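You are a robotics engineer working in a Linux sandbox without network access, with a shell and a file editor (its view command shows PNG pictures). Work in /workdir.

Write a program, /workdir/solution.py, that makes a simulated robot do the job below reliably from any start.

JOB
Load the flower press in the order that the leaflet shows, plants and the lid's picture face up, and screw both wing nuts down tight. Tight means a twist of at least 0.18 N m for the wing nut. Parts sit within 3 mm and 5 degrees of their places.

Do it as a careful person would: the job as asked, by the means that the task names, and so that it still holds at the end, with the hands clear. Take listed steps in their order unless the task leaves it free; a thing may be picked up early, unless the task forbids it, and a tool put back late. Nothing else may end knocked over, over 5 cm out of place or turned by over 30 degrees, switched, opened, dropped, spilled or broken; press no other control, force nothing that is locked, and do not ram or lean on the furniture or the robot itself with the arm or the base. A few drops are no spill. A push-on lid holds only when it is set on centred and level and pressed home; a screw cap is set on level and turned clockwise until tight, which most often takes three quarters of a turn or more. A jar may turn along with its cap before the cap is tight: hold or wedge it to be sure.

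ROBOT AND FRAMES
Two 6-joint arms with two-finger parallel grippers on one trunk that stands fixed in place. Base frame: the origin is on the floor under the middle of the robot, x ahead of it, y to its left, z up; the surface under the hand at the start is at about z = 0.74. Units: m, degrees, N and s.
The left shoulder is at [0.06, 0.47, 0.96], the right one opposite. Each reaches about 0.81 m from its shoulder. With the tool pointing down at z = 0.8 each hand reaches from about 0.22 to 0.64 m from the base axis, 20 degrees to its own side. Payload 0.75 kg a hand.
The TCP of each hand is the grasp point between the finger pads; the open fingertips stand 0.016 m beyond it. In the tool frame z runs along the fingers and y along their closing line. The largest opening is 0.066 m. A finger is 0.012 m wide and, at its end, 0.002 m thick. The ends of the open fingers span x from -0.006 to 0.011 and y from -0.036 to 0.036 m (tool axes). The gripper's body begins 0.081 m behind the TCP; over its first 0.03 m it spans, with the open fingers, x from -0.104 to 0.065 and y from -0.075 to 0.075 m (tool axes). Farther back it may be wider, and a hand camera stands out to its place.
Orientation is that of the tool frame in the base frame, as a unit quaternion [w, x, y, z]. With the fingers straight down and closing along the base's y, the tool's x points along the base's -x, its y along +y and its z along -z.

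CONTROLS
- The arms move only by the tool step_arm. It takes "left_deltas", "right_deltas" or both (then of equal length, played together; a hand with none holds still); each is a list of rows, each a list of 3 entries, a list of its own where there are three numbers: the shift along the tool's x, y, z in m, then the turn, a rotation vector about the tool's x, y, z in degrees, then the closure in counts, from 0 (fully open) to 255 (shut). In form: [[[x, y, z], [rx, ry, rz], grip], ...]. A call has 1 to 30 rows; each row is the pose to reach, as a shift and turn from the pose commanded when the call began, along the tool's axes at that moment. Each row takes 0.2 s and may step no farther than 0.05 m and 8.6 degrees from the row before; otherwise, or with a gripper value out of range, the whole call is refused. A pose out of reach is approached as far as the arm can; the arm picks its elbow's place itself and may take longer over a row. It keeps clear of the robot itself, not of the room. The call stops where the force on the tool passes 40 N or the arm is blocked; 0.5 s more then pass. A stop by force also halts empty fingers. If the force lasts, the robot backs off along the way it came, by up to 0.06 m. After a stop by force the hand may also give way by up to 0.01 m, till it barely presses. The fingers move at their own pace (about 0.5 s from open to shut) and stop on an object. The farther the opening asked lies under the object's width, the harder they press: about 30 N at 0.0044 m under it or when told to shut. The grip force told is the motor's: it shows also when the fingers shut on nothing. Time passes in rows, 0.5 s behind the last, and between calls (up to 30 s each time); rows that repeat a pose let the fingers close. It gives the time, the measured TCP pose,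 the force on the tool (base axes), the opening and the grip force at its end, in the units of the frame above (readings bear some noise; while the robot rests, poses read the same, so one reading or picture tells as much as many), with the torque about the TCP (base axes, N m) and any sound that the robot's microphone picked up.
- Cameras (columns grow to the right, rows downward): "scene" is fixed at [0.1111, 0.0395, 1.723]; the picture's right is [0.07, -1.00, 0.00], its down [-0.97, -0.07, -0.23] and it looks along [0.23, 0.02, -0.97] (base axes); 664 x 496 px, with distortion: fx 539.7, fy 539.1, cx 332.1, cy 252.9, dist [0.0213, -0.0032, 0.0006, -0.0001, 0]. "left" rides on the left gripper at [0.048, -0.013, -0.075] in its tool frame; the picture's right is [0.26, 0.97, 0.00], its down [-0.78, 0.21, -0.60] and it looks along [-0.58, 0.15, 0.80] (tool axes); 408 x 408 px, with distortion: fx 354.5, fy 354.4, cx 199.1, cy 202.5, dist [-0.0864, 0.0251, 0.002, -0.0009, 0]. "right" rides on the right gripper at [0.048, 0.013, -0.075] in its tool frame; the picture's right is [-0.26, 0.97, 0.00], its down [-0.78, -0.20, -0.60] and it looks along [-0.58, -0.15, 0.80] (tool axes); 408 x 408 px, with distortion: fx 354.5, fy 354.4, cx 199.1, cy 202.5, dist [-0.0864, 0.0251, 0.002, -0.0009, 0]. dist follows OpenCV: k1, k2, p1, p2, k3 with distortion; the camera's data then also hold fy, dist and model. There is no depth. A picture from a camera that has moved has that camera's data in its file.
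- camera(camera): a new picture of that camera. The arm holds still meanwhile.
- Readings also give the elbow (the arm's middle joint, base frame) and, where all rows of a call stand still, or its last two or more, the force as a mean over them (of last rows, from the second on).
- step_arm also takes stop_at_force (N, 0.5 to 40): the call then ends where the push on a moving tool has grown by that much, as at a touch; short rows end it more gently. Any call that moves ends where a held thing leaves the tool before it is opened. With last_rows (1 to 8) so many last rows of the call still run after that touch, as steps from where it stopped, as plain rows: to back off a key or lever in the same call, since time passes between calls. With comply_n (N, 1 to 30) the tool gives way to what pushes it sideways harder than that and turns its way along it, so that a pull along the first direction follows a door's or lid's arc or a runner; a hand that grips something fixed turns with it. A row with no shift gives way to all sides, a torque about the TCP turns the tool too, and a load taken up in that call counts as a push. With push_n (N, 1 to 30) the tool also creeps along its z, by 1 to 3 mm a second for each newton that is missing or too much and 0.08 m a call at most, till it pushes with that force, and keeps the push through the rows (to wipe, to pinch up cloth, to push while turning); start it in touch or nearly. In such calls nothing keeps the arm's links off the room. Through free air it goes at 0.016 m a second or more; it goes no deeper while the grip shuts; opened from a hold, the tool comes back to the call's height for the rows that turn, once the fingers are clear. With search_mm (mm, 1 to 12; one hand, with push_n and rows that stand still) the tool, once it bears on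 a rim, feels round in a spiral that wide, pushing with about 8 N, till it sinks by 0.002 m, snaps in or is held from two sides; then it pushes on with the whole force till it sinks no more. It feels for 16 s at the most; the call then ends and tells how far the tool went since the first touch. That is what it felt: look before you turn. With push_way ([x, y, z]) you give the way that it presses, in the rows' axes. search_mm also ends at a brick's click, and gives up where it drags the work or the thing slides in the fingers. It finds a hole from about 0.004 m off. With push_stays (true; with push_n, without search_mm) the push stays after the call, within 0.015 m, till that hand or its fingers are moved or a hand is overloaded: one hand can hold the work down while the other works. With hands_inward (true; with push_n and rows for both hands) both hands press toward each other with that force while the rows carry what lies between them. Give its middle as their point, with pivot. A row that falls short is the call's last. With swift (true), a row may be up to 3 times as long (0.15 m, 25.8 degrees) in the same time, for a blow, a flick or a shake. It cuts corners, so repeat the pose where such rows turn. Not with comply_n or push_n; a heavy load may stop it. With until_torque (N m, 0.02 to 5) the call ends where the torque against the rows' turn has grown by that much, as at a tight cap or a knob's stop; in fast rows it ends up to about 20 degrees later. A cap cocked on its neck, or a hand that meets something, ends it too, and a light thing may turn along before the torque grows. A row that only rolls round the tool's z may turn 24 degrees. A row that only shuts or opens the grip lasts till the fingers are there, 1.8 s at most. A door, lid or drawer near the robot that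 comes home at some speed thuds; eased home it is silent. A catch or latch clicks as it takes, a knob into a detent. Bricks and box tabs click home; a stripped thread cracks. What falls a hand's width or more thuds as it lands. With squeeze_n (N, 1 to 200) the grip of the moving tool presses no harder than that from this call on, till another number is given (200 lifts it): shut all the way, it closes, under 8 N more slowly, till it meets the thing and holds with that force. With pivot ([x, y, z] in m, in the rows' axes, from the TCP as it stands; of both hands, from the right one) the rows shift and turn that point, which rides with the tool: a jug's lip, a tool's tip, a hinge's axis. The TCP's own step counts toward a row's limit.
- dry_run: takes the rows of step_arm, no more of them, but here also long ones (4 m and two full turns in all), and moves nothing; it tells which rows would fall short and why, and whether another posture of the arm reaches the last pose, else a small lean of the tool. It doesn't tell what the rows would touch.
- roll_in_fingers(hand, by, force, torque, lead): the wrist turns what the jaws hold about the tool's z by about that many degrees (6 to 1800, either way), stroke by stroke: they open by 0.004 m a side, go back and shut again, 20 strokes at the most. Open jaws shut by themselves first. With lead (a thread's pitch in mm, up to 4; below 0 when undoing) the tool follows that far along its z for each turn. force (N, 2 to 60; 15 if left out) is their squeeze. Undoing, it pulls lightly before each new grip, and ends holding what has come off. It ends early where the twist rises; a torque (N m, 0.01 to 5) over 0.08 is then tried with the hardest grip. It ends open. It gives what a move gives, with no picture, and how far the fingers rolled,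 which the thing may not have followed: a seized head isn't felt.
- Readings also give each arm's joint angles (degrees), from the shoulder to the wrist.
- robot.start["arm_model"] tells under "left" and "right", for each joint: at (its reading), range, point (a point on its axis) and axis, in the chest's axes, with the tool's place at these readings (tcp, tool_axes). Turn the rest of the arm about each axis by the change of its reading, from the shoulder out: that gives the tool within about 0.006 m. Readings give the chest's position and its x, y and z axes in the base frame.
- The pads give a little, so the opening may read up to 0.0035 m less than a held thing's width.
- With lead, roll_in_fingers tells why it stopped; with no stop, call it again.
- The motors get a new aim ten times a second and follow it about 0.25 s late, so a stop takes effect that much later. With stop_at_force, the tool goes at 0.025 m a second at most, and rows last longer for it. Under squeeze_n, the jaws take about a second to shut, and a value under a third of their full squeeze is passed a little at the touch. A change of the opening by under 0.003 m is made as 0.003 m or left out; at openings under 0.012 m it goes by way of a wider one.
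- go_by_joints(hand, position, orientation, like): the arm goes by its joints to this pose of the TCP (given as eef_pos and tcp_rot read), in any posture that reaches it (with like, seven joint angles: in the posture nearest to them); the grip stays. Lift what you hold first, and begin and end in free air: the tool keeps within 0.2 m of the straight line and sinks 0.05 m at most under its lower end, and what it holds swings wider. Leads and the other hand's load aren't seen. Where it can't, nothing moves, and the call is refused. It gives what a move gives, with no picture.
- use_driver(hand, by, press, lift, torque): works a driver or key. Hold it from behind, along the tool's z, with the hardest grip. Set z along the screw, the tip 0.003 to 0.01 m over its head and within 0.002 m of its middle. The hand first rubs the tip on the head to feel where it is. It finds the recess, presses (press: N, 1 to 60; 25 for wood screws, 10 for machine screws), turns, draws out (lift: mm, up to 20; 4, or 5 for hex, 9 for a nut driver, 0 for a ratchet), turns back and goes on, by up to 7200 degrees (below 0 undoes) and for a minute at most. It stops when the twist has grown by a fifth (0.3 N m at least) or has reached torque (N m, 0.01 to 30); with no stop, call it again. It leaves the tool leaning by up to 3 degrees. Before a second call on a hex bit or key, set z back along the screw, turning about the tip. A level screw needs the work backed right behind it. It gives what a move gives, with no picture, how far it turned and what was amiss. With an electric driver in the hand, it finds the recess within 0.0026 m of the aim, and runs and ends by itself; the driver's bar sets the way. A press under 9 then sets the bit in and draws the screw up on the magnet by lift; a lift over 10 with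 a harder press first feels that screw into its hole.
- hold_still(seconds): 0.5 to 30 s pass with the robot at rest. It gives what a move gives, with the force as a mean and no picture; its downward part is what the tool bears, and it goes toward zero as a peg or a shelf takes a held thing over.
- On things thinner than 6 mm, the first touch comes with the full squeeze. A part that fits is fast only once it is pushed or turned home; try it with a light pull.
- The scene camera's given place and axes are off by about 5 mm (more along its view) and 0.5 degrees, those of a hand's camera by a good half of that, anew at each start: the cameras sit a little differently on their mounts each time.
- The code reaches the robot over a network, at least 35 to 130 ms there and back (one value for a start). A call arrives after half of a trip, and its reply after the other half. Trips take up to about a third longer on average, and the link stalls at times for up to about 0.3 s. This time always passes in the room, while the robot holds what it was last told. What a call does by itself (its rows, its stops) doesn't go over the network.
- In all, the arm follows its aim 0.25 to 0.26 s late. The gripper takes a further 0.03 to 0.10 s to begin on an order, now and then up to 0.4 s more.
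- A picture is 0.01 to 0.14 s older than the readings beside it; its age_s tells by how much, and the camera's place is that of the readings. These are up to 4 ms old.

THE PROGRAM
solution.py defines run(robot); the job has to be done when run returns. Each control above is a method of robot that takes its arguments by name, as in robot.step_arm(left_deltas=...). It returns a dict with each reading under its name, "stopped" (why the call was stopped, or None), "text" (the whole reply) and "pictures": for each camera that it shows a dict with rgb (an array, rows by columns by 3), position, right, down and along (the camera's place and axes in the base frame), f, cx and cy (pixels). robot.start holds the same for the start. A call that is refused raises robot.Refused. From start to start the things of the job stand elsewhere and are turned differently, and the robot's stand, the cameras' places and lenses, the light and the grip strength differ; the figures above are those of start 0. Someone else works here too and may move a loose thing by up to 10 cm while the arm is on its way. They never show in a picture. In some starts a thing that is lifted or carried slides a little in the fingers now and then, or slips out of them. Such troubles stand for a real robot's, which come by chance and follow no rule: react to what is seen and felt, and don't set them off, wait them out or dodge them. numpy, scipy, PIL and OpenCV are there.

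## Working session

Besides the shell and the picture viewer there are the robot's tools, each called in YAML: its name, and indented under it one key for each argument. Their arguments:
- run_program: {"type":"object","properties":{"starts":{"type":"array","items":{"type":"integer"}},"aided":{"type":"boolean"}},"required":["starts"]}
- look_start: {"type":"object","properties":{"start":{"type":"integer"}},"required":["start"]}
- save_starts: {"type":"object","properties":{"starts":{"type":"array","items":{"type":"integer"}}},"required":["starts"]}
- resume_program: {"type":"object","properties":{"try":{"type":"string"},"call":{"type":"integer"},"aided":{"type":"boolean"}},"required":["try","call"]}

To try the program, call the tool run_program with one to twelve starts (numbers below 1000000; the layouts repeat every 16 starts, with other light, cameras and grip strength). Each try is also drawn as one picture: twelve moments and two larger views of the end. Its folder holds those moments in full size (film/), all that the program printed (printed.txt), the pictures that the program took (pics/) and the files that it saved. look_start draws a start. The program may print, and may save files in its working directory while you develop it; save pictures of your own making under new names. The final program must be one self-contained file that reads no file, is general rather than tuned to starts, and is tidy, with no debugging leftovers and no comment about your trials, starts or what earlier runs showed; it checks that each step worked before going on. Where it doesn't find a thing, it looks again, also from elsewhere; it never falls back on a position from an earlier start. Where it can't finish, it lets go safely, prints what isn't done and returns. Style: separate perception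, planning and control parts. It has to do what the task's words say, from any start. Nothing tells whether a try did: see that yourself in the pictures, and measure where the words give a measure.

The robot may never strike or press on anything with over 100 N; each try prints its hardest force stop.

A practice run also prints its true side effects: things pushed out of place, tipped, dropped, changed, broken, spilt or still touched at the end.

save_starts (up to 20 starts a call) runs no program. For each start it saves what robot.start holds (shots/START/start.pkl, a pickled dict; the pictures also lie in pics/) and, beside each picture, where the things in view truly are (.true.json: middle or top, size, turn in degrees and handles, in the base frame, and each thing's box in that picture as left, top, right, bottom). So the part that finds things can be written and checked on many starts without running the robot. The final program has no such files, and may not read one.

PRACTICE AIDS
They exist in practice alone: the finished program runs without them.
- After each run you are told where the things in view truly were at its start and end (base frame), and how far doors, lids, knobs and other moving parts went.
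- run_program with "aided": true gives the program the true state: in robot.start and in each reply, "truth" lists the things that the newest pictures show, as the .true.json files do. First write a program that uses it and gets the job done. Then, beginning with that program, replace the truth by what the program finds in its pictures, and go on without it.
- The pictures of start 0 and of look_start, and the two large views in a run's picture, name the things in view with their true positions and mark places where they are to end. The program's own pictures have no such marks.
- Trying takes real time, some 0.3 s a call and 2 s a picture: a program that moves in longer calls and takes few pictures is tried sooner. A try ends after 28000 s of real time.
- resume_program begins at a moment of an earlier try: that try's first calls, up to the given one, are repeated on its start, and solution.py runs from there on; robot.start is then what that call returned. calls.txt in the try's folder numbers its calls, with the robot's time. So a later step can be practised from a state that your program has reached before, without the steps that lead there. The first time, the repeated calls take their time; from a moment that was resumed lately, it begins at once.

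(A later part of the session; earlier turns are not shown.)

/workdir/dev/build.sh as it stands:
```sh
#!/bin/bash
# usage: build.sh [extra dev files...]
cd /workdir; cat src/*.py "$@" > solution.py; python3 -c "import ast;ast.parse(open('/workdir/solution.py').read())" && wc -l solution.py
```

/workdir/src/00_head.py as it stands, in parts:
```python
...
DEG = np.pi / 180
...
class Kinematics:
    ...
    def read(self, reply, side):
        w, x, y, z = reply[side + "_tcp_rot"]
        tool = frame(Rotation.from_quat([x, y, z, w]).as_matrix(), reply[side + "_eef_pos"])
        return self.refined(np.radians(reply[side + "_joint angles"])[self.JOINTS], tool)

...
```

```bash
cd /workdir; cat src/30_find.py src/40_scene.py src/50_plan.py src/55_plan_plates.py
```

```text
# ======================================================================================================
# Perception II: finding things anywhere in a picture
# ======================================================================================================

def frozen(view):
    """The view with its camera fixed where it is now believed to be."""
    still = View.__new__(View)
    still.__dict__.update(view.__dict__, camera=Thing(view.camera.belief, view.camera.pose()))
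    return still


class Silhouette:
    """The red patch around a spot of one view, to be compared with nut poses."""

    SIZE = 72

    def __init__(self, view, spot, screens):
        self.view, camera = view, view.camera.pose()
        self.to_camera = inverse(camera)
        depth = apply(self.to_camera, spot)[2]
        self.step = view.focal[0] * 0.080 / depth / self.SIZE
        self.corner = view.project(spot) - self.step * (self.SIZE - 1) / 2
        grid = self.corner + self.step * np.dstack(np.meshgrid(np.arange(self.SIZE), np.arange(self.SIZE)))
        behind = view.on_level(grid, spot[2])
        self.clear = (view.shows(grid) & ~hidden(screens, camera[:3, 3], behind).reshape(grid.shape[:2])) * 1.0
        self.red = redness(view.sample(grid)) * self.clear

    def overlap(self, pose):
        """Intersection and union of the patch and a nut at this pose."""
        mask = np.zeros(self.red.shape, np.uint8)
        for solid in NUT.solids:
            corners = (self.view.pixels(apply(self.to_camera @ pose, solid.corners)) - self.corner) / self.step
            cv2.fillConvexPoly(mask, cv2.convexHull((corners * 16).astype(np.int32)), 1, shift=4)
        common = (mask * self.red).sum()
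        return common, (mask * self.clear).sum() + self.red.sum() - common


def nut_match(patches, pose):
    common, union = np.sum([patch.overlap(pose) for patch in patches], 0)
    return common / (union + 1)


def search_nut(patches, spot, rng):
    """The pose of a nut near a spot that best explains its red patches, and how well it does."""
    attitudes = [(0, 0), (180, 0), (118, 0), (96, 11), (96, -11), (60, 0), (140, 0)]
    poses = np.array([frame(origin=spot) @ turn(z=yaw * DEG) @ turn(x=tilt * DEG) @ turn(z=roll * DEG)
                      for tilt, roll in attitudes for yaw in range(0, 360, 15)])
    centred = frame(origin=-NUT.middle)

    def score(candidates, _):
        return np.array([nut_match(patches, pose @ centred) for pose in candidates])

    stages = ((0, 20, 1.0), (0, 15, 0.7), (0, 10, 0.5), (0, 6, 0.3), (0, 4, 0.2), (0, 1, 0))
    pose, match = anneal(score, poses, np.diag(spread(2, 9)), stages, rng, population=240)
    return pose @ centred, match


# ======================================================================================================
# Perception III: the scene as a whole
# ======================================================================================================

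class Scene:
    """The robot's hands and cameras, the kit and the loose things, all in one belief."""

    def __init__(self, start):
        self.belief, self.rng = Belief(), np.random.default_rng(0)
        self.hands = {}
        self.cameras = {"scene": Thing(self.belief, picture_pose(start["pictures"]["scene"]), spread(8, 0.6))}
        for side in SIDES:
            kinematics = Kinematics(start["arm_model"][side], np.array(start["chest position"]))
            self.hands[side] = Hand(self.belief, kinematics, kinematics.read(start, side))
            self.cameras[side] = self._hand_camera(side, start)
        self.kit, self.base, self.fixtures, self.loose, self.stack = None, None, [], [], []

    def _hand_camera(self, side, start):
        """A hand's camera, placed in the tool frame by where it sees its own fingers."""
        camera = Thing(self.belief, CAMERA_MOUNTS[side], spread((2.2, 1.6, 4), 0.3))
        fingers = Thing(self.belief, np.eye(4), shape=Fingers(side, start[side + "_finger_gap"]))
        fit = Fit(View(start["pictures"][side], camera), [fingers], list, (25, 15, 8, 4, 3, 2, 2))
        fit.keep() if fit.share()[0] > 0.4 else fit.undo()
        camera.holder = self.hands[side]
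        return camera

    def set_kit(self, pose):
        self.kit = pose
        self.base = Thing(self.belief, pose, spread((1, 1, 0.05), (0.02, 0.02, 0.3)), shape=BASE, kind="base")
        self.fixtures = [self.base, Thing(self.belief, pose @ BOARD_PLACE, shape=BOARD, kind="board")]
        self.fixtures += [Thing(self.belief, pose @ place, shape=REST, kind="rest") for place in REST_PLACES]

    def add(self, kind, pose, deviations):
        thing = Thing(self.belief, pose, deviations, shape=PLATES.get(kind, NUT), kind=kind)
        self.loose.append(thing)
        return thing

    def held(self, side):
        return [thing for thing in self.loose if thing.holder is self.hands[side]]

    def screens(self):
        """Everything that can hide something, with its owner."""
        parts = [(thing, part) for thing in self.fixtures + self.loose if thing.kind != "board" for part in thing.parts()]
        return parts + [(None, part) for hand in self.hands.values() for part in hand.parts()]

    def register(self, view, without=()):
        """Correct the belief by a picture. Gives the fit, or None where the picture agrees too little with it."""
        things = [thing for thing in self.fixtures + self.loose if thing not in list(without) + self.stack[:-1]]
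        landmarks = [thing for thing in things if thing.kind not in ("rest", "nut") and not thing.holder]
        vague = np.sqrt(np.diag(self.belief.doubt(view.camera))[3:].max()) > 0.5 * DEG
        for search in [True] if vague else [False, True]:
            guess = search_camera(view, landmarks, self.rng) if search else None
            fit = Fit(view, things, self.screens, guess=guess)
            share, count = fit.share()
            if share > 0.45 and count > 25:
                fit.keep()
                return fit
            fit.undo()
        return None


# ======================================================================================================
# Planning I: room to move, ways through it and places to look from
# ======================================================================================================

class Room:
    """What one arm has to keep clear of, as things stand. The other arm may be given a planned posture."""

    def __init__(self, scene, side, ignore=(), other_q=None, other_arm=True):
        self.scene, self.side, self.hand, self.ignore = scene, side, scene.hands[side], ignore
        self.load = [(solid, thing.local()) for thing in scene.held(side) for solid in thing.shape.solids]
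        other = scene.hands[OTHER[side]]
        self.other = other.parts(other_q) if other_arm else []
        self.other += [(solid, other.pose(other_q) @ thing.local())
                       for thing in scene.held(OTHER[side]) for solid in thing.shape.solids if other_arm]
        self.other_skin = skin(self.other) if other_arm else np.array([[0, 0, 9.0]])
        things = [thing for thing in scene.fixtures + scene.loose if not thing.holder and thing not in ignore]
        self.points = [np.array([[0, 0, 9.0]])]
        self.points += [apply(thing.pose(), thing.shape.rim) for thing in things if thing.kind != "board"]
        self.solids = [part for thing in things for part in thing.parts()]
        self.slabs = [(thing.shape, thing.pose()) for thing in things if thing.kind != "nut"]
        if scene.kit is not None:
            self.points.append(skin([(bolt, scene.base.pose()) for bolt in BOLTS]))
        self.points = np.vstack(self.points)

    def floor(self, points, margin=0.0):
        """The height of what lies under each point, slabs taken as larger by a margin."""
        heights = np.full(len(points), TABLE_Z)
        for shape, pose in self.slabs:
            local = apply(inverse(pose), points)
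            over = np.all(np.abs(local[:, :2]) < np.array([shape.length, shape.width]) / 2 + margin, 1)
            heights = np.where(over, np.maximum(heights, points[:, 2] - local[:, 2] / pose[2, 2]), heights)
        return heights

    def near_work(self, parts):
        """The gap between some parts and the table with what lies on it."""
        corners = np.vstack([apply(pose, solid.corners) for solid, pose in parts])
        return min(corners[:, 2].min() - TABLE_Z, clearance(self.solids, corners), clearance(parts, self.points))

    def fits(self, q, gap, fingers=MM):
        """Whether the hand can work at a posture: the fingers close to things, all else well clear."""
        parts = self.hand.parts(q, gap)
        return self.near_work(parts[:2]) > fingers and self.near_work(parts[2:]) > 0.006 and self.near_rest(parts) > 0

    def near_rest(self, parts):
        """The room that is left beyond a safe distance from the leaflet and the other arm."""
        points = skin(parts)
        gap = min(clearance(parts, self.other_skin), clearance(self.other, points)) - 0.02
        return gap if self.scene.kit is None else min(gap, clearance([(LEAFLET, self.scene.kit)], points) - 0.005)

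    def gap(self, q):
        tool = self.hand.pose(q)
        parts = self.hand.parts(q) + [(solid, tool @ pose) for solid, pose in self.load]
        return min(self.near_work(parts), self.near_rest(parts))

    def straight(self, start, end):
        """The least gap on the way between two postures, along which all joints turn evenly."""
        count = int(np.abs(end - start).max() / (4 * DEG)) + 3
        return min(self.gap(q) for q in between(start, end, np.linspace(0, 1, count)[1:]))

    def route(self, goal, margin=0.02):
        """Postures to pass on the way to a goal, the goal included."""
        start, kinematics = self.hand.q, self.hand.kinematics
        margin = min(margin, self.gap(start) - MM, self.gap(goal) - MM)
        if self.straight(start, goal) > margin:
            return [goal]
        for attempt in range(60):
            stops = []
            for q in (start, goal):
                tool = self.hand.pose(q)
                inward = unit((kinematics.shoulder - tool[:3, 3]) * [1, 1, 0])
                size = 0.05 + 0.004 * attempt
                away = size * (UP * self.scene.rng.uniform(0.4, 1) + inward * self.scene.rng.uniform(0.1, 1))
                stops.append(self.hand.posture(frame(origin=away + self.scene.rng.normal(0, size / 5, 3)) @ tool))
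            if all(q is not None for q in stops):
                way = [start] + stops + [goal]
                if all(self.straight(a, b) > margin for a, b in zip(way, way[1:])):
                    return way[1:]
        raise Trouble("no free way for the %s arm" % self.side)


def camera_poses(target, distances, elevations):
    """Poses of an upright or rolled camera that looks at a target."""
    for distance, elevation, azimuth, roll in itertools.product(distances, elevations, range(-160, 161, 20),
                                                                (0, -45, 45)):
        yield (frame(origin=target) @ turn(z=azimuth * DEG) @ turn(y=(90 + elevation) * DEG)
               @ turn(z=(roll - 90) * DEG) @ shift(z=-distance))


def viewpoint(room, points, distances, elevations, liking=None):
    """A posture from which the hand's camera sees as many of the points as it can."""
    hand, mount = room.hand, room.scene.cameras[room.side].local()
    options = []
    for camera in camera_poses(points.mean(0), distances, elevations):
        tool = camera @ inverse(mount)
        q = hand.posture(tool, margin=1.0)
        if q is not None:
            local = apply(inverse(camera), points)
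            seen = np.all(np.abs(local[:, :2]) < 0.54 * local[:, 2:], 1)
            seen &= ~hidden(room.other + gripper_parts(tool, hand.gap)[:2], camera[:3, 3], points, 3 * MM)
            cost = np.linalg.norm(camera[:3, 3] - points.mean(0)) + 0.03 * np.linalg.norm(q - hand.q)
            options.append((seen.mean() - cost + (liking(camera) if liking else 0), q))
    for _, q in sorted(options, key=lambda option: -option[0]):
        if room.gap(q) > 0.018:
            return q
    return None


# ======================================================================================================
# Planning II: how to hold a plate
# ======================================================================================================

class Grip:
    """A way to hold a thing: the hand, the tool's pose in the thing's frame, where the thing is to go, its width."""

    def __init__(self, side, tool, goal, width=PLATE_WIDTH):
        self.side, self.tool, self.goal, self.width = side, tool, goal, width


def plate_grips(shape):
    """Tool poses across a plate's width, each with its cost. A lean or a place off the middle gives reach."""
    thick = shape.thickness > 0.008
    depths = [(0.010, 0), (0.007, 1)] if thick else [(shape.thickness + extra, cost) for extra, cost in
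                                                     ((0.004, 0), (0.002, 1.5), (-0.0002, 5))]
    for lean, offset, half_turn, (depth, cost) in itertools.product(range(-48, 49, 8), range(-60, 61, 15),
                                                                    (0, np.pi), depths):
        tip = shift(offset * MM, 0, 0.0058 * abs(np.sin(lean * DEG)) - depth)
        yield (cost + (lean / 28) ** 2 + (offset / (30 if thick else 45)) ** 2,
               tip @ turn(y=lean * DEG) @ turn(z=half_turn) @ DOWN @ frame(origin=-FINGERTIP))


def working_postures(hand, tool, height=0.05):
    """The postures at a pose and above it, or None if one of them is out of reach."""
    low = hand.posture(tool, margin=0.6)
    high = None if low is None else hand.posture(raised(tool, height), margin=0.0)
    return None if high is None else (low, high)


def plan_carry(scene, plate, goals):
    """The best grip with which one hand takes a plate to one of the goals, given with their costs. None if none."""
    options, start = [], plate.pose()
    for side, hand in scene.hands.items():
        for cost, tool in plate_grips(plate.shape):
            picking = working_postures(hand, start @ tool)
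            for goal_cost, goal in goals if picking else ():
                placing = working_postures(hand, raised(goal @ tool, 0.006))
                if placing:
                    strain = 0.5 * hand.kinematics.strain(picking[0]) + 1.5 * hand.kinematics.strain(placing[0])
                    options.append((cost + goal_cost + strain, Grip(side, tool, goal), picking, placing))
    rooms = {side: Room(scene, side, ignore=[plate], other_arm=False) for side in SIDES}
    for _, grip, picking, placing in sorted(options, key=lambda option: option[0]):
        room = rooms[grip.side]
        on_surface = apply(grip.tool, FINGERTIP)[2] > -plate.shape.thickness and plate.shape.thickness < 0.008
        if (room.fits(picking[0], OPEN_GAP, -0.7 * MM if on_surface else MM) and room.fits(picking[1], OPEN_GAP)
                and room.fits(placing[0], OPEN_GAP, 0)):
            return grip
    return None
```

```bash
cd /workdir; cat src/57_plan_nuts.py src/70_control.py
```

```text
# ======================================================================================================
# Planning III: how to hold a nut, and how to stand a lying one up
# ======================================================================================================

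WINGS_WIDTH, HUB_WIDTH, LEEWAY = 0.040, 0.012, 0.010


def pad_margin(points):
    """How far points of the tool frame lie inside the rim of the finger pads."""
    back = FINGERTIP[2] - points[..., 2]
    return np.minimum(back, 0.00575 + 0.18 * back - np.abs(points[..., 0] - FINGERTIP[0]))


def tool_axes(closing, lean):
    along = rotation(closing * lean) @ unit(closing * closing[2] - UP)
    return np.c_[np.cross(closing, along), closing, along]


def tip_grip(room, pose, axes):
    """A tool pose that closes on both wing tips of a nut, as well inside the pads as the floor lets it."""
    tips, across = apply(pose, NUT.TIPS), unit(np.cross(axes[:, 1], UP))
    down = unit(axes[:, 1] * axes[2, 1] - UP)
    offsets = np.array([a * across + d * down for a in range(-8, 9) for d in np.arange(0, 9, 0.25)]) * MM
    origins = tips.mean(0) - axes @ FINGERTIP + offsets
    ends = [(x, side * (WINGS_WIDTH / 2 + y), 0.016) for x in (-0.002, 0.0095) for side in (-1, 1)
            for y in (0, LEEWAY / 2 + 0.002)]
    corners = (origins[:, None] + ends @ axes.T).reshape(-1, 3)
    clear = (corners[:, 2] - room.floor(corners, MM)).reshape(len(origins), -1).min(1) > 0.3 * MM
    margins = np.where(clear, pad_margin((tips - origins[:, None]) @ axes).min(1), -1)
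    best = (np.minimum(margins, 0.0055) - 0.01 * np.linalg.norm(offsets, axis=1)).argmax()
    return frame(axes, origins[best]), margins[best]


def workable(room, tool, width):
    """The cost of working at a tool pose with the fingers a little wider than this, or None if that cannot be."""
    postures = working_postures(room.hand, tool, 0.04)
    if postures and room.fits(postures[0], width + LEEWAY, 0.1 * MM) and room.fits(postures[1], width + LEEWAY):
        return 0.5 * room.hand.kinematics.strain(postures[0]) + (slant(tool @ DOWN) / (35 * DEG)) ** 2
    return None


def wing_grips(room, pose, leans):
    """Workable grips on a nut's wing tips: their cost, the tool's pose in the nut's frame, and the width."""
    grips, wings = [], pose[:3, 0]
    slope = np.arcsin(wings[2])
    slopes = {slope - np.clip(slope, -ease, ease) for ease in (0, 7 * DEG, 14 * DEG)} if abs(slope) > 4 * DEG else {0}
    for sign, lean in itertools.product((1, -1), leans):
        closings = [sign * (np.cos(s) * unit(wings * [1, 1, 0]) + np.sin(s) * UP) for s in slopes]
        tool, margin = max((tip_grip(room, pose, tool_axes(c, lean * DEG)) for c in closings), key=lambda g: g[1])
        cost = workable(room, tool, WINGS_WIDTH) if margin > -0.3 * MM else None
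        if cost is not None:
            grips.append((cost + 2 / (1 + margin / MM), inverse(pose) @ tool, WINGS_WIDTH))
    return grips


def hub_grips(room, pose):
    """Workable grips on the two ends of a lying nut's hub, above its wings."""
    grips, bore = [], pose[:3, 2]
    if abs(bore[2]) < 0.55:
        for sign, lean in itertools.product((1, -1), range(-30, 31, 10)):
            axes = tool_axes(sign * bore, lean * DEG)
            tool = frame(axes, apply(pose, (0, 0, HUB_WIDTH / 2)) - 0.003 * axes[:, 2] - axes @ FINGERTIP)
            cost = workable(room, tool, HUB_WIDTH)
            if cost is not None and abs(axes[:, 0] @ pose[:3, 1]) < 0.35:
                grips.append((cost + 4, inverse(pose) @ tool, HUB_WIDTH))
    return grips


def free_spots(room):
    """Level places on the board and on the rests where a nut has room around it, the handiest first."""
    places = [(x, y) for x in (-0.19, -0.115, 0, 0.115, 0.19) for y in (-0.175, -0.131, -0.087, 0)]
    others = [thing.pose()[:3, 3] for thing in room.scene.loose if thing.kind == "nut" and thing not in room.ignore]
    spots = []
    for x, y in places:
        around = apply(room.scene.kit, np.r_[[[x, y, 0]], ring(0.013, 8) + [x, y, 0]])
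        heights = room.floor(around)
        level = np.ptp(heights) < 0.5 * MM and heights[0] < REST_Z + 0.5 * MM
        if level and room.floor(around, 0.012).max() < heights[0] + 0.5 * MM:
            spot = np.r_[around[0, :2], heights[0]]
            if all(np.linalg.norm(other - spot) > 0.06 for other in others):
                spots.append(spot)
    return sorted(spots, key=lambda spot: abs(np.linalg.norm((spot - room.hand.kinematics.shoulder)[:2]) - 0.42))


def resting_on(spot, attitude):
    """The pose of a nut in this attitude that just touches the floor, with its middle over a spot."""
    middle = attitude[:3, :3] @ NUT.middle
    return frame(attitude[:3, :3], spot - [middle[0], middle[1], apply(attitude, NUT.corners)[:, 2].min()])


def plan_set_down(room, grips, goals):
    """The cheapest workable pair of a grip and a goal, with its cost. None if there is none."""
    pairs = [(grip_cost + goal_cost + (slant(goal @ tool @ DOWN) / (35 * DEG)) ** 2, tool, goal, width)
             for grip_cost, tool, width in grips for goal_cost, goal in goals if slant(goal @ tool @ DOWN) < 62 * DEG]
    for cost, tool, goal, width in sorted(pairs, key=lambda pair: pair[0]):
        q = room.hand.posture(goal @ tool, margin=1.0)
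        if q is not None and workable(room, raised(goal @ tool, MM), width) is not None:
            return cost, Grip(room.side, tool, goal, width)
    return None


def plan_stand_up(room, pose):
    """A pick and place that leaves a lying nut upright, or leaning so little that it drops onto its foot."""
    goals = [((rest / 14) ** 2 + 0.1 * rank, resting_on(spot, turn(z=yaw * DEG) @ turn(x=np.sign(pose[2, 1]) * rest * DEG)))
             for rank, spot in enumerate(free_spots(room)) for yaw in range(0, 360, 20) for rest in (0, 10, 20, 28)]
    return plan_set_down(room, wing_grips(room, pose, range(-54, 55, 6)), goals)


def plan_shift(room, pose):
    """A pick and place that leaves a lying nut where, and how, it is easiest to stand up."""
    goals = []
    for rank, spot in enumerate(free_spots(room)):
        outward = spot - room.hand.kinematics.shoulder
        for yaw, side in itertools.product((0, 180, 30, -30, 150, 210), (1, -1)):
            lying = turn(z=np.arctan2(outward[1], outward[0]) + yaw * DEG) @ turn(x=side * 90 * DEG)
            if side * pose[2, 1] > 0:
                goals.append((0.2 * rank + abs(np.sin(yaw * DEG)) + 2 * (spot[2] > BOARD_Z + MM), resting_on(spot, lying)))
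    return plan_set_down(room, wing_grips(room, pose, range(-42, 43, 6)) + hub_grips(room, pose), goals)


def plan_nut_move(scene, nut):
    """The next pick and place on the way to having a nut upright, or None."""
    rooms = [Room(scene, side, ignore=[nut], other_arm=False) for side in SIDES]
    for planner in (plan_stand_up, plan_shift):
        plans = [plan for plan in (planner(room, nut.pose()) for room in rooms) if plan]
        if plans:
            return min(plans, key=lambda plan: plan[0])[1]
    return None


# ======================================================================================================
# Control: moving soft arms, and taking pictures
# ======================================================================================================

class Arm:
    """Drives one arm so that its readings come to wanted values, in spite of sag and friction."""

    FRICTION = np.array([0.25, 0.7, 0.45, 0.15, 0.2, 0.25]) * DEG
    SAG = np.array([0, -0.146, -0.18, 0, 0, 0]) * DEG  # for each N m of load
    ROWS = 24

    def __init__(self, rig, side):
        self.rig, self.side, self.hand = rig, side, rig.scene.hands[side]
        self.kinematics = self.hand.kinematics
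        self.closure, self.bias = 0, np.zeros(6)
        self.command = self.kinematics.forward(self.hand.q)

    def _lead(self, q, way):
        return self.SAG * self.kinematics.load(q) + self.FRICTION * way + self.bias

    def send(self, poses, **options):
        """One call through these commanded poses. Tells why it stopped early, if it did."""
        steps = [inverse(self.command) @ pose for pose in poses]
        rows = [[step[:3, 3].round(6).tolist(), np.degrees(rotation_vector(step[:3, :3])).round(4).tolist(),
                 self.closure] for step in steps]
        reply = self.rig.call("step_arm", **{self.side + "_deltas": rows}, **options)
        self.command = poses[-1]
        if reply["stopped"]:
            self.command, self.bias = self.kinematics.forward(self.hand.q), np.zeros(6)
        return reply["stopped"]

    def play(self, poses, **options):
        """Go through commanded poses, with steps put in where they lie far apart, and come to rest."""
        rows, before = [], self.command
        for pose in poses:
            step = twist_to(pose, before)
            count = int(max(np.linalg.norm(step[:3]) / 0.045, np.linalg.norm(step[3:]) / (8 * DEG))) + 1
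            rows += [nudged(before, step * i / count) for i in range(1, count + 1)]
            before = pose
        rows.append(before)
        for first in range(0, len(rows), self.ROWS):
            stopped = self.send(rows[first:first + self.ROWS], **options)
            if stopped:
                raise Trouble("the %s arm was stopped: %s" % (self.side, stopped))

    def follow(self, path, learn=True):
        """Go through postures, and learn from where the arm comes to rest.

        A joint that has to turn is led by its friction; one that has not is left slack, so that it sticks.
        """
        poses, before, way = [], self.hand.q, np.zeros(6)
        for q in path:
            way = np.clip(way + (q - before) / (0.02 * DEG), -1, 1)
            poses.append(self.kinematics.forward(q + self._lead(q, way)))
            before = q
        self.play(poses)
        if learn:
            short = np.clip(before - self.hand.q, -3 * DEG, 3 * DEG)
            self.bias += np.where(np.abs(short) > self.FRICTION, 0.8, 0.45) * short

    def sweep(self, stops):
        """Go to postures in turn, with all joints turning evenly."""
        path, start = [], self.hand.q
        for end in stops:
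            length = np.linalg.norm(self.kinematics.forward(end)[:3, 3] - self.kinematics.forward(start)[:3, 3])
            path += list(between(start, end, eased(2 + max(length / 0.025, np.linalg.norm(end - start) / (5 * DEG)))))
            start = end
        self.follow(path)

    def travel(self, goal):
        self.sweep(Room(self.rig.scene, self.side).route(goal))

    def move(self, tool, pace=0.008):
        """Take the tool straight to a true pose, by about pace metres a row."""
        start = self.hand.pose()
        step = twist_to(tool, start)
        count = 1 + max(np.linalg.norm(step[:3]) / pace, np.linalg.norm(step[3:]) / (4 * DEG))
        path = [self.hand.posture(nudged(start, step * share), margin=-1.0) for share in eased(count)]
        if any(q is None for q in path):
            raise Trouble("the %s arm cannot reach" % self.side)
        self.follow(path)

    def as_commanded(self, twist):
        """The change of the command that truly moves the tool by this twist."""
        q = self.hand.q
        true = self.kinematics.jacobian(self.hand.true_joints(q))
        return self.kinematics.jacobian(q) @ np.linalg.solve(true, twist)

    def slide(self, offset, pace=0.004, **options):
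        """Shift the command without turning it, which disturbs the arm least."""
        step = np.r_[self.as_commanded(np.r_[offset, 0, 0, 0])[:3], 0, 0, 0]
        self.play([nudged(self.command, step * share) for share in eased(1 + np.linalg.norm(offset) / pace)], **options)

    def home_in(self, tool, points, within=0.35 * MM):
        """Come down on a true pose until some points of the tool frame stand right over their places.

        Friction leaves the joints the same way behind after the same approach, so each approach corrects the last.
        """
        outward = unit((tool[:3, 3] - self.kinematics.shoulder) * [1, 1, 0])
        aside = 0.005 * outward + 0.009 * np.cross(UP, outward)
        approach = [aside + 0.016 * UP] * 2 + [0.4 * aside + 0.016 * UP] + [h * UP for h in (0.016, 0.012, 0.007, 0.003, 0.001, 0)]
        for attempt in range(10):
            error = twist_to(tool, self.hand.pose())
            misses = apply(tool, points) - apply(self.hand.pose(), points)
            if attempt and np.linalg.norm(misses[:, :2], axis=1).max() < within * (1 + 0.1 * attempt) \
                    and np.abs(misses[:, 2]).max() < 0.0015 * (1 + 0.1 * attempt):
                return
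            turning = np.abs(misses - misses.mean(0)).max(0) > np.array([0.5, 0.5, 2.5]) * within
            if not turning.any() and np.linalg.norm(error[3:]) < DEG:
                error = np.r_[misses.mean(0), 0, 0, 0]
            change = self.as_commanded(error * (1.0 if np.abs(misses).max() > 1.5 * MM else 0.65))
            goal = nudged(self.command, change * (1 if error[3:].any() else [1, 1, 1, 0, 0, 0]))
            if error[3:].any():
                self.play([raised(self.command, 0.012), raised(goal, 0.016)])
            self.play([frame(origin=offset) @ goal for offset in [0.012 * UP] + approach])

    def set_gap(self, gap, squeeze=200):
        """Open or shut the fingers; with a gap of 0 they hold what they meet with this force."""
        self.closure = int(np.clip(round((OPEN_GAP - gap) / (0.2615 * MM)), 0, 255))
        self.send([self.command] * 3, squeeze_n=squeeze)


def eased(count):
    """Shares of a way, for about that many rows that start and end gently."""
    shares = np.arange(1, int(count) + 1) / int(count)
    return shares * shares * (3 - 2 * shares)


class Rig:
    """The robot: passes calls on and keeps the scene's hands in step with the readings."""

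    def __init__(self, robot):
        self.robot, self.scene, self.reply = robot, Scene(robot.start), robot.start
        self.arms = {side: Arm(self, side) for side in SIDES}

    def call(self, name, **arguments):
        try:
            self.reply = getattr(self.robot, name)(**arguments)
        except self.robot.Refused as refusal:
            raise Trouble("%s was refused: %s" % (name, refusal))
        for side, hand in self.scene.hands.items():
            hand.moved_to(hand.kinematics.read(self.reply, side), self.reply[side + "_finger_gap"])
        return self.reply

    def view(self, name):
        return View(self.robot.camera(camera=name)["pictures"][name], self.scene.cameras[name])

    def look(self, name, **options):
        return self.scene.register(self.view(name), **options)
```

```bash
cd /workdir; cat dev/dbg.py dev/x1.py dev/x3.py dev/x4.py dev/x5.py dev/env.py
```

```text
# ---------------- debugging aids
import pickle, time
np.set_printoptions(precision=2, suppress=True, linewidth=200)
KIND={'corrugated card':'card','pansy blotter':'pansy','fern blotter':'fern','flower press lid':'lid'}
def md(t): return t/spread(1,1)
DBG=dict(n=0,truth=None,calls=0,save=True)
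def draw(view,fit=None,sc=2):
    im=cv2.resize((255*(view.image[:,:,::-1]/255)**.75).astype(np.uint8),None,fx=sc,fy=sc,interpolation=cv2.INTER_CUBIC)
    for e in (fit.edges if fit else []):
        if not len(e.points): continue
        u=view.project(apply(e.thing.pose(),e.points));ok=e.found&(abs(e.misses(view.camera.pose(),e.thing.pose()))<1)
        for q,o in zip(u,ok): cv2.circle(im,tuple(np.round(((q+.5)*sc-.5)*16).astype(int)),14,(255,255,0) if o else (255,0,255),-1,cv2.LINE_AA,4)
    return im
def _view(self,name):
    r=self.robot.camera(camera=name);DBG['calls']+=1;t=r.get('truth');DBG['truth']=t['things'] if isinstance(t,dict) else t
    v=View(r['pictures'][name],self.scene.cameras[name]);v.name=name;DBG['n']+=1;v.n=DBG['n'];return v
Rig.view=_view
_call=Rig.call
def call(self,name,**a):
    DBG['calls']+=1;return _call(self,name,**a)
Rig.call=call
_reg=Scene.register
def reg(self,view,*a,**k):
    f=_reg(self,view,*a,**k)
    if f is None or DBG.get('v'): print('   pic',view.n,view.name,'call',DBG['calls'],'FAILED' if f is None else '%.2f %d | '%f.share()+' '.join('%s %d/%d'%(t.kind,*c) for t,c in f.support.items() if c[1]>5 and t.kind not in('rest','board')))
    if DBG['save']: cv2.imwrite('v%03d_%s.jpg'%(view.n,view.name),draw(view,f,1.5))
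    return f
Scene.register=reg
def truth(name): return [t for t in DBG['truth'] if KIND.get(t['name'],t['name'])==name]
def tshow(*names):
    for n in names:
        for t in truth(n): print('   TRUE',n,np.array(t['centre'])*1000,t['yaw'],t['tilt'],t['foot_top_z'])
def true_init(rig):
    sc=rig.scene;v=rig.view('scene');b=truth('flower press base')[0]
    sc.set_kit(shift(*b['centre'][:2],BASE_Z)@turn(z=-np.pi/2))
    for k in PLATES:
        for t in truth(k):
            sc.add(k,shift(*t['centre'][:2],t['centre'][2]+PLATES[k].thickness/2)@turn(z=t['yaw']*DEG),spread((1,1,.3),(.2,.2,1)) if t['tilt']==0 else spread(2,8))
    return v
class _P(pickle.Pickler):
    def persistent_id(self,o):
        for k,v in _SH.items():
            if o is v: return k
        if isinstance(o,type) and globals().get(o.__name__) is o and o.__module__==Scene.__module__: return o.__name__
_SH=dict(NUT=NUT,BASE=BASE,BOARD=BOARD,REST=REST,**{'PLATES["%s"]'%k:v for k,v in PLATES.items()})
def dump(o,name):
    with open(name+'.pkl','wb') as f: _P(f).dump(o)
def guarded(fn):
    def run(robot):
        rig=Rig(robot)
        try: fn(rig)
        except Exception:
            import traceback;print(traceback.format_exc()[-900:]);dump(rig.scene,'scene')
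    return run
class _U(pickle.Unpickler):
    def persistent_load(self,k): return eval(k,globals())
def resumed(path):
    def deco(fn):
        def run(robot):
            rig=Rig.__new__(Rig);rig.robot=robot;rig.scene,A=_U(open(path,'rb')).load()[:2];rig.reply=robot.start;rig.arms={s:Arm(rig,s) for s in SIDES}
            for s,a in rig.arms.items(): a.command,a.bias,a.closure=A[s]
            try: fn(rig)
            except Exception:
                import traceback;print(traceback.format_exc()[-900:]);dump(rig.scene,'scene')
        return run
    return deco
_send=Arm.send
def send(self,poses,**o):
    st=_send(self,poses,**o);r=self.rig.reply
    with open('moves.txt','a') as f: f.write('%d %s n%d q %s cmd-q %s F %s gap %.1f %s\n'%(DBG['calls'],self.side[0],len(poses),self.hand.q/DEG,(self.kinematics.posture(poses[-1])-self.hand.q)/DEG,r[self.side+'_ft_force'],self.hand.gap*1000,' '.join(l for l in r['text'].split('\n') if not l.startswith(('left_','right_','time_s','chest','left joints allow','right joints allow')))[:300]))
    return st
Arm.send=send

def park(rig, s):
    h=rig.scene.hands[s]; q=h.posture(shift(.22,.47 if s=='left' else -.47,.98)@DOWN)
    if abs(q-h.q).max()>.05: rig.arms[s].travel(q)
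def calibrate(rig):
    sc=rig.scene
    for s in SIDES: park(rig,s)
    sc.register(true_init(rig))
    pts=apply(sc.kit@BOARD_PLACE,BOARD.points[::4]*.7)
    for s in SIDES:
        rig.arms[s].travel(viewpoint(Room(sc,s),pts,(.42,),(55,))); rig.look(s)
        rig.arms[s].travel(viewpoint(Room(sc,s),apply(sc.kit,BASE.points),(.28,),(50,))); rig.look(s)
        park(rig,s)
def take(rig,s,p,g,squeeze):
    sc=rig.scene;a=rig.arms[s];h=a.hand
    print('grip',g[:3,3]/MM,slant(g@DOWN)/DEG)
    a.travel(h.posture(raised(p.pose()@g,.05),-1)); p.loosen(spread((2,2,.3),(.2,.2,1))); rig.look(s)
    a.move(raised(p.pose()@g,.022)); rig.look(s)
    a.move(p.pose()@g,.004); rig.look(s); print('grasp err',md(twist_to(h.pose(),p.pose()@g)))
    a.set_gap(0,squeeze); print('gap',h.gap,rig.reply[s+'_grasp_force'])
    p.put(p.pose(),spread((1.5,1.5,1.5),(2,2,2)),h)
    rig.look(s); a.move(raised(h.pose(),.05)); p.loosen(spread(.7,1)); rig.look(s); print('in hand',md(twist_to(p.local(),inverse(g))),h.gap)
def save_state(rig,name):
    dump((rig.scene,{s:(a.command,a.bias,a.closure) for s,a in rig.arms.items()}),name);print('STATE',name,'at call',DBG['calls'])
def stack(rig):
    sc=rig.scene;calibrate(rig);top=0
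    for kind,sq in zip(LEAFLET_ORDER,(7,4,7,4,7,20)):
        p=min([t for t in sc.loose if t.kind==kind and t not in sc.stack],key=lambda t:t.pose()[0,3])
        goal=lambda z: sc.base.pose()@shift(z=z+p.shape.thickness)
        t0=time.time();G=plan_carry(sc,p,[(0,goal(top))]);s=G.side;o=OTHER[s];a=rig.arms[s];h=a.hand
        print('=====',kind,s,sq,'%.1fs'%(time.time()-t0)); park(rig,o)
        take(rig,s,p,G.tool,sq)
        hover=lambda dz: goal(BOLT_Z-BASE_Z+dz)@inverse(p.local())
        a.travel(h.posture(hover(.02),-1))
        rig.arms[o].travel(viewpoint(Room(sc,o),apply(goal(.03),np.r_[p.shape.points,BASE.points-[0,0,.03]]),(.24,.29,.34,.4),(35,45,58)))
        rig.look(o);rig.look(s)
        def err(): return (apply(inverse(sc.base.pose())@p.pose(),HOLES)-HOLES-[0,0,BOLT_Z-BASE_Z+p.shape.thickness])/MM
        a.move(hover(.007))
        for it in range(3):
            c0=DBG['calls'];a.home_in(hover(.0035),apply(p.local(),HOLES));print('  homed',DBG['calls']-c0,err().ravel())
            rig.look(o);rig.look(s);print('  seen',err().ravel())
            if abs(err()[:,:2]).max()<.5: break
        a.slide(np.array([0,0,-.004-err()[:,2].mean()*MM]),.002);print('    down',err().ravel(),rig.reply[s+'_ft_force'])
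        p.loosen(spread(1,2));sc.base.loosen(spread((.5,.5,0),(0,0,.2)));rig.look(o);rig.look(s);print('  seen',err().ravel())
        dz=(top+(.002 if kind=='lid' else .007)-(BOLT_Z-BASE_Z))-err()[:,2].mean()*MM
        if dz<0: a.slide(np.array([0,0,dz]),.003)
        a.set_gap(OPEN_GAP); p.put(goal(top),spread((1.2,1.2,.2),(.1,.1,.6))); top+=p.shape.thickness; sc.stack.append(p)
        a.move(raised(h.pose(),.05)); sc.base.loosen(spread((1,1,0),(0,0,.4))); rig.look(o);rig.look(s); tshow('flower press base');print('  base',sc.base.pose()[:2,3]/MM,heading(sc.base.pose())/DEG)
    for s in SIDES: park(rig,s)
    save_state(rig,'stacked')

def tnut(near):
    T=truth('wing nut')
    if not T: print('   no nut in truth');return
    t=min(T,key=lambda t:np.linalg.norm(np.array(t['centre'])-near));print('   TRUE nut',np.array(t['centre'])*1000,t['yaw'],t['tilt'],t['foot_top_z']);return t
def inspect(rig,s,spot,nut=None):
    sc=rig.scene;P=[];first=None
    for i in range(2):
        like=None if first is None else (lambda c:-.3*abs(np.arccos(np.clip(c[:3,2]@first[:3,2],-1,1))-.8))
        q=viewpoint(Room(sc,s),spot+ring(.02,8),(.17,.21,.26),(45,60,75),like);rig.arms[s].travel(q)
        v=rig.view(s);sc.register(v,without=[nut]);first=v.camera.pose()
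        P.append(Silhouette(frozen(v),spot,[p for o,p in sc.screens() if o is None or o is not nut]))
    pose,m=search_nut(P,spot,sc.rng)
    if nut: nut.put(pose,spread(1.2,4))
    else: nut=sc.add('nut',pose,spread(1.2,4))
    rig.look(s);N=nut.pose();print('nut match %.2f'%m,apply(N,NUT.middle)/MM,'tilt',slant(N)/DEG,'low',apply(N,NUT.corners)[:,2].min()/MM);tnut(spot)
    return nut
def take_nut(rig,n,G,squeeze):
    sc=rig.scene;s=G.side;a=rig.arms[s];h=a.hand;g=G.tool
    a.travel(h.posture(raised(n.pose()@g,.04),-1));a.set_gap(G.width+LEEWAY); n.loosen(spread(.7,1)); rig.look(s)
    a.move(raised(n.pose()@g,.015)); rig.look(s)
    a.move(raised(n.pose()@g,.005),.003);a.move(n.pose()@g,.002); rig.look(s); print('grasp err',md(twist_to(h.pose(),n.pose()@g)),rig.reply[s+'_ft_force'])
    a.set_gap(0,squeeze); print('gap',h.gap,rig.reply[s+'_grasp_force'])
    n.put(n.pose(),spread(2,6),h)
    rig.look(s); a.move(raised(h.pose(),.04)); n.loosen(spread(.7,2)); rig.look(s); print('in hand',md(twist_to(n.local(),inverse(g))),h.gap);tnut(h.pose()[:3,3])
@resumed('/workdir/runs/020_start6/upright.pkl')
def run(rig):
    sc=rig.scene;DBG['calls']=267;s='left';o='right';a=rig.arms[s];h=a.hand;n=sc.loose[-1]
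    N=n.pose();n.put(shift(*N[:2,3],BOARD_Z)@turn(z=heading(N)),spread((1,1,.2),(.3,.3,2)))
    gs=wing_grips(Room(sc,s,ignore=[n]),n.pose(),[0]);c,g,w=min(gs,key=lambda g:g[0]);print(g[:3,3])
    take_nut(rig,n,Grip(s,g,None,w),20)
    if h.gap<.03: return
    tip=lambda: apply(sc.base.pose(),HOLES[0])+[0,0,BOLT_Z-BASE_Z]
    opts=[(y,h.posture(frame(origin=tip())@turn(z=y*DEG)@inverse(n.local()))) for y in range(0,360,30)]
    print([(y,int(q[5]/DEG)) for y,q in opts if q is not None])
    y=min([(y,q) for y,q in opts if q is not None],key=lambda e:abs(e[1][5]+100*DEG))[0]
    hover=lambda dz: frame(origin=tip()+dz*UP)@turn(z=y*DEG)@inverse(n.local())
    a.travel(h.posture(hover(.02)));rig.look(s)
    rig.arms[o].travel(viewpoint(Room(sc,o),tip()+np.r_[ring(.02,8,.03),ring(.02,8,0)],(.2,.25,.3,.36),(25,35,45)))
    rig.look(o);a.move(hover(.007))
    def err(): return (n.pose()[:3,3]-tip())/MM,slant(n.pose())/DEG
    for it in range(3):
        rig.look(o);rig.look(s);print(' seen',*err())
        if it and abs(err()[0][:2]).max()<.4: break
        a.home_in(hover(.003),n.local()[None,:3,3]);print(' homed',*err())
    tnut(tip());save_state(rig,'hover')
    def rep(tag):
        r=rig.reply;print(tag,*err(),'roll %.0f'%(h.q[5]/DEG),'F',r[s+'_ft_force'],'T',r[s+'_ft_torque'],'gap',h.gap,[l for l in r['text'].split('\n') if 'sound' in l.lower() or 'hear' in l.lower()]);rig.look(o);tnut(tip());tshow('flower press base')
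    for i in range(3): a.slide(np.array([0,0,-.003]),.0015);rep('down')
    for i in range(3):
        a.play([a.command@turn(z=k*7.5*DEG) for k in range(1,11)]);rep('turn')
    a.set_gap(.056);n.put(n.pose(),spread(1,3));rep('open');a.move(raised(h.pose(),.03));rep('up');save_state(rig,'on')
@resumed('/workdir/runs/019_start6/stacked.pkl')
def run(rig):
    sc=rig.scene;DBG['calls']=231;s='left';a=rig.arms[s];h=a.hand
    rig.view('scene');spot=np.array([.514,.338,.753])
    n=inspect(rig,s,spot)
    for k in range(3):
        if slant(n.pose())<.2: break
        G=plan_nut_move(sc,n);print('plan',G.side,slant(n.pose()@G.tool@DOWN)/DEG,slant(G.goal@G.tool@DOWN)/DEG,slant(G.goal)/DEG,G.goal[:3,3])
        take_nut(rig,n,G,15)
        T=G.goal@G.tool;low=apply(T@n.local(),NUT.corners)[:,2].min()-apply(G.goal,NUT.corners)[:,2].min();T=raised(T,max(-low,0)+.001)
        a.travel(h.posture(raised(T,.04),-1));rig.look(s);a.move(raised(T,.008));a.move(T,.002);rig.look(s);tnut(T[:3,3]);print(md(twist_to(h.pose(),T)),rig.reply[s+'_ft_force'])
        a.set_gap(.056);n.put(G.goal,spread(3,10));a.move(raised(h.pose(),.04));a.set_gap(OPEN_GAP)
        inspect(rig,s,apply(G.goal,NUT.middle),n)
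    save_state(rig,'upright')
import glob,pickle,sys,time,os
import numpy as np
for f in sorted(glob.glob('/workdir/src/*.py')): exec(compile(open(f).read(),f,'exec'))
np.set_printoptions(precision=2,suppress=True,linewidth=220)
KIND={'corrugated card':'card','pansy blotter':'pansy','fern blotter':'fern','flower press lid':'lid'}
def things_of(t): return t['things'] if isinstance(t,dict) else t
def data(s): return pickle.load(open(glob.glob(f'/workdir/runs/011_start{s}/data.pkl')[0],'rb'))
STARTS=[0,1,2,4,5,6,8,9,13,14,15,40]
def draw(view,fit=None,sc=2,box=None):
    im=cv2.resize((255*(view.image[:,:,::-1]/255)**.75).astype(np.uint8),None,fx=sc,fy=sc,interpolation=cv2.INTER_CUBIC)
    for e in (fit.edges if fit else []):
        if not len(e.points): continue
        u=view.project(apply(e.thing.pose(),e.points));ok=e.found&(abs(e.misses(view.camera.pose(),e.thing.pose()))<1)
        for q,o in zip(u,ok): cv2.circle(im,tuple(np.round(((q+.5)*sc-.5)*16).astype(int)),14,(255,255,0) if o else (255,0,255),-1,cv2.LINE_AA,4)
    return im
def sheet(ims,cols,out='/workdir/view/m.png'):
    H=max(i.shape[0] for i in ims);W=max(i.shape[1] for i in ims);M=np.zeros(((len(ims)+cols-1)//cols*H,cols*W,3),np.uint8)
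    for k,i in enumerate(ims): M[k//cols*H:k//cols*H+i.shape[0],k%cols*W:k%cols*W+i.shape[1]]=i
    cv2.imwrite(out,M)
def md(t): return t/spread(1,1)
class _U(pickle.Unpickler):
    def persistent_load(self,k): return eval(k,globals())
def load(p): return _U(open(p,'rb')).load()
```

View /workdir/start0/pics/000_scene.png

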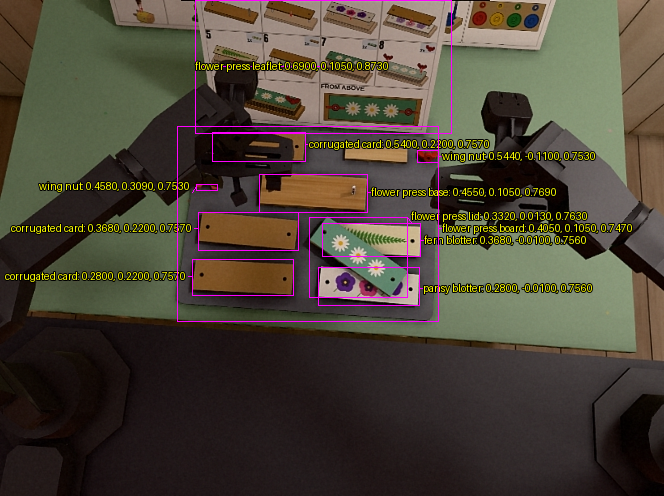

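```bash
cd /workdir; python3 - <<'E'
s=open('dev/x4.py').read()
s=s.replace("020_start6","023_start6").replace("=267","=268").replace("abs(e[1][5]+100*DEG)","abs(e[1][5]-130*DEG)")
open('dev/x4.py','w').write(s)
E
dev/build.sh dev/dbg.py dev/x1.py dev/x3.py dev/x4.py; tail -5 runs/023_start6/calls.txt; tail -3 runs/023_start6/moves.txt
```

```text
1527 solution.py
264 525.8 s step_arm
265 531.1 s step_arm
266 531.9 s step_arm
267 532.0 s camera
268 532.7 s camera
264 l n24 q [  7.68  39.06  87.75  -5.63  84.41 -41.91] cmd-q [-0.37  0.28 -0.07 -0.05 -0.1   0.41] F [-3.6, -0.4, 1.7] gap 66.0 
265 l n24 q [-13.33  51.87  74.05  48.1   97.12   6.72] cmd-q [-0.14  0.02  0.17 -0.05 -0.38 -0.05] F [-3.4, -0.9, 1.6] gap 66.0 
266 l n1 q [-13.34  51.91  73.97  48.19  97.1    6.7 ] cmd-q [-0.13 -0.02  0.24 -0.14 -0.36 -0.02] F [-3.2, -1.4, 0.5] gap 66.0 
```

resume_program:
  try: "023_start6"
  call: 268
  aided: true

```text
start 6: the program ran to its end; ended at 606 s after 44 calls; force stops 0; side effects: none; picture: runs/024_start6/film.png
truly, at the start (base frame, m): flower press base middle [0.505, 0.205, 0.769], turned -90.0 degrees; corrugated card middle [0.33, 0.32, 0.757], turned -89.0 degrees; pansy blotter middle [0.33, 0.09, 0.756], turned -91.0 degrees; corrugated card middle [0.418, 0.32, 0.757], turned -91.0 degrees; fern blotter middle [0.418, 0.09, 0.756], turned -89.0 degrees; corrugated card middle [0.59, 0.32, 0.757], turned -89.0 degrees; flower press lid middle [0.59, 0.09, 0.761], turned -91.0 degrees; wing nut middle [0.514, 0.338, 0.753], turned -130.0 degrees; wing nut middle [0.446, -0.043, 0.747], turned 105.0 degrees; flower press board middle [0.455, 0.205, 0.747], turned -90.0 degrees; flower press leaflet middle [0.74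, 0.205, 0.873], turned -90.0 degrees
truly, at the end (base frame, m): flower press base middle [0.503, 0.206, 0.769], turned -90.0 degrees; corrugated card middle [0.503, 0.206, 0.76], turned -90.0 degrees; pansy blotter middle [0.503, 0.205, 0.763], turned -90.0 degrees; corrugated card middle [0.502, 0.206, 0.766], turned -90.0 degrees; fern blotter middle [0.502, 0.205, 0.769], turned -90.0 degrees; corrugated card middle [0.503, 0.205, 0.771], turned -90.0 degrees; flower press lid middle [0.502, 0.206, 0.779], turned -90.0 degrees; wing nut middle [0.503, 0.282, 0.801], turned -14.0 degrees; wing nut middle [0.446, -0.043, 0.747], turned 105.0 degrees; flower press board middle [0.455, 0.205, 0.747], turned -90.0 degrees; flower press leaflet middle [0.74, 0.205, 0.873], turned -90.0 degrees
[ 0.   -0.    0.02]
grasp err [-0.47  0.08  0.02 -0.12  0.27 -0.02] [0.9, 0.0, 0.5]
gap 0.0388 18.2
in hand [-0.59  0.66 -0.55 -0.15 -0.55  0.08] 0.0388
   TRUE nut [505. 396. 796.] 0.0 0 [0.785, 0.807]
[(0, -64), (30, -34), (60, -5), (90, 24), (120, 53), (150, 83), (180, 113), (210, 144), (270, -154), (300, -124), (330, -94)]
 seen [-0.46 -0.38  7.89] 0.4411133445708821
 homed [-0.15  0.12  2.78] 0.2768326299795745
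 seen [-0.19  0.13  2.61] 0.4766052337787891
   TRUE nut [505. 281. 804.] -150.0 2 [0.793, 0.815]
STATE hover at call 296
down [-0.36 -0.15 -0.4 ] 0.4752179002445338 roll 144 F [0.2, 0.9, 3.2] T [0.05, -0.1, -0.05] gap 0.0388 []
   TRUE nut [505. 281. 801.] -150.0 0 [0.791, 0.812]
   TRUE flower press base [505. 205. 769.] -90.0 0 [0.746, 0.792]
down [-0.15 -0.12 -0.46] 0.48690683162572146 roll 144 F [-2.1, 0.3, 8.1] T [0.02, 0.1, -0.05] gap 0.0388 []
   TRUE nut [505. 281. 801.] -150.0 0 [0.791, 0.812]
   TRUE flower press base [505. 205. 769.] -90.0 0 [0.746, 0.792]
down [ 0.17 -0.17 -0.43] 0.5593170340524211 roll 144 F [-2.7, 1.6, 12.7] T [-0.05, 0.13, -0.04] gap 0.0388 []
   TRUE nut [505. 281. 801.] -150.0 0 [0.791, 0.812]
   TRUE flower press base [505. 205. 769.] -90.0 0 [0.746, 0.792]
turn [-0.59  0.73 -0.47] 2.274309630742275 roll 69 F [0.7, 0.5, 6.1] T [0.09, 0.03, 0.1] gap 0.0388 []
   TRUE nut [504. 281. 801.] 136.0 1 [0.791, 0.812]
   TRUE flower press base [505. 205. 769.] -90.0 1 [0.746, 0.793]
turn [-1.71  0.57 -1.38] 2.7055092400300675 roll -5 F [1.5, -1.5, 7.0] T [-0.18, 0.1, 0.09] gap 0.0388 []
   TRUE nut [502. 282. 801.] 61.0 0 [0.79, 0.812]
   TRUE flower press base [503. 206. 769.] -90.0 0 [0.746, 0.792]
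turn [-2.36  0.35 -2.21] 1.9337958681719454 roll -80 F [-1.4, -0.8, 10.1] T [0.0, 0.17, 0.09] gap 0.0388 []
   TRUE nut [502. 282. 801.] -14.0 0 [0.79, 0.811]
   TRUE flower press base [503. 206. 769.] -90.0 0 [0.746, 0.792]
open [-2.8   0.5  -2.02] 2.022967904683925 roll -80 F [-0.1, 0.1, 0.2] T [0.01, 0.01, 0.02] gap 0.0558 []
   TRUE nut [503. 282. 801.] -14.0 0 [0.79, 0.811]
   TRUE flower press base [503. 206. 769.] -90.0 0 [0.746, 0.792]
up [-2.58  0.73 -1.15] 1.6566111693229781 roll -80 F [-0.4, 1.4, -1.9] T [-0.01, -0.02, -0.01] gap 0.0558 []
   TRUE nut [503. 282. 801.] -14.0 0 [0.79, 0.811]
   TRUE flower press base [503. 206. 769.] -90.0 0 [0.746, 0.792]
STATE on at call 312
```

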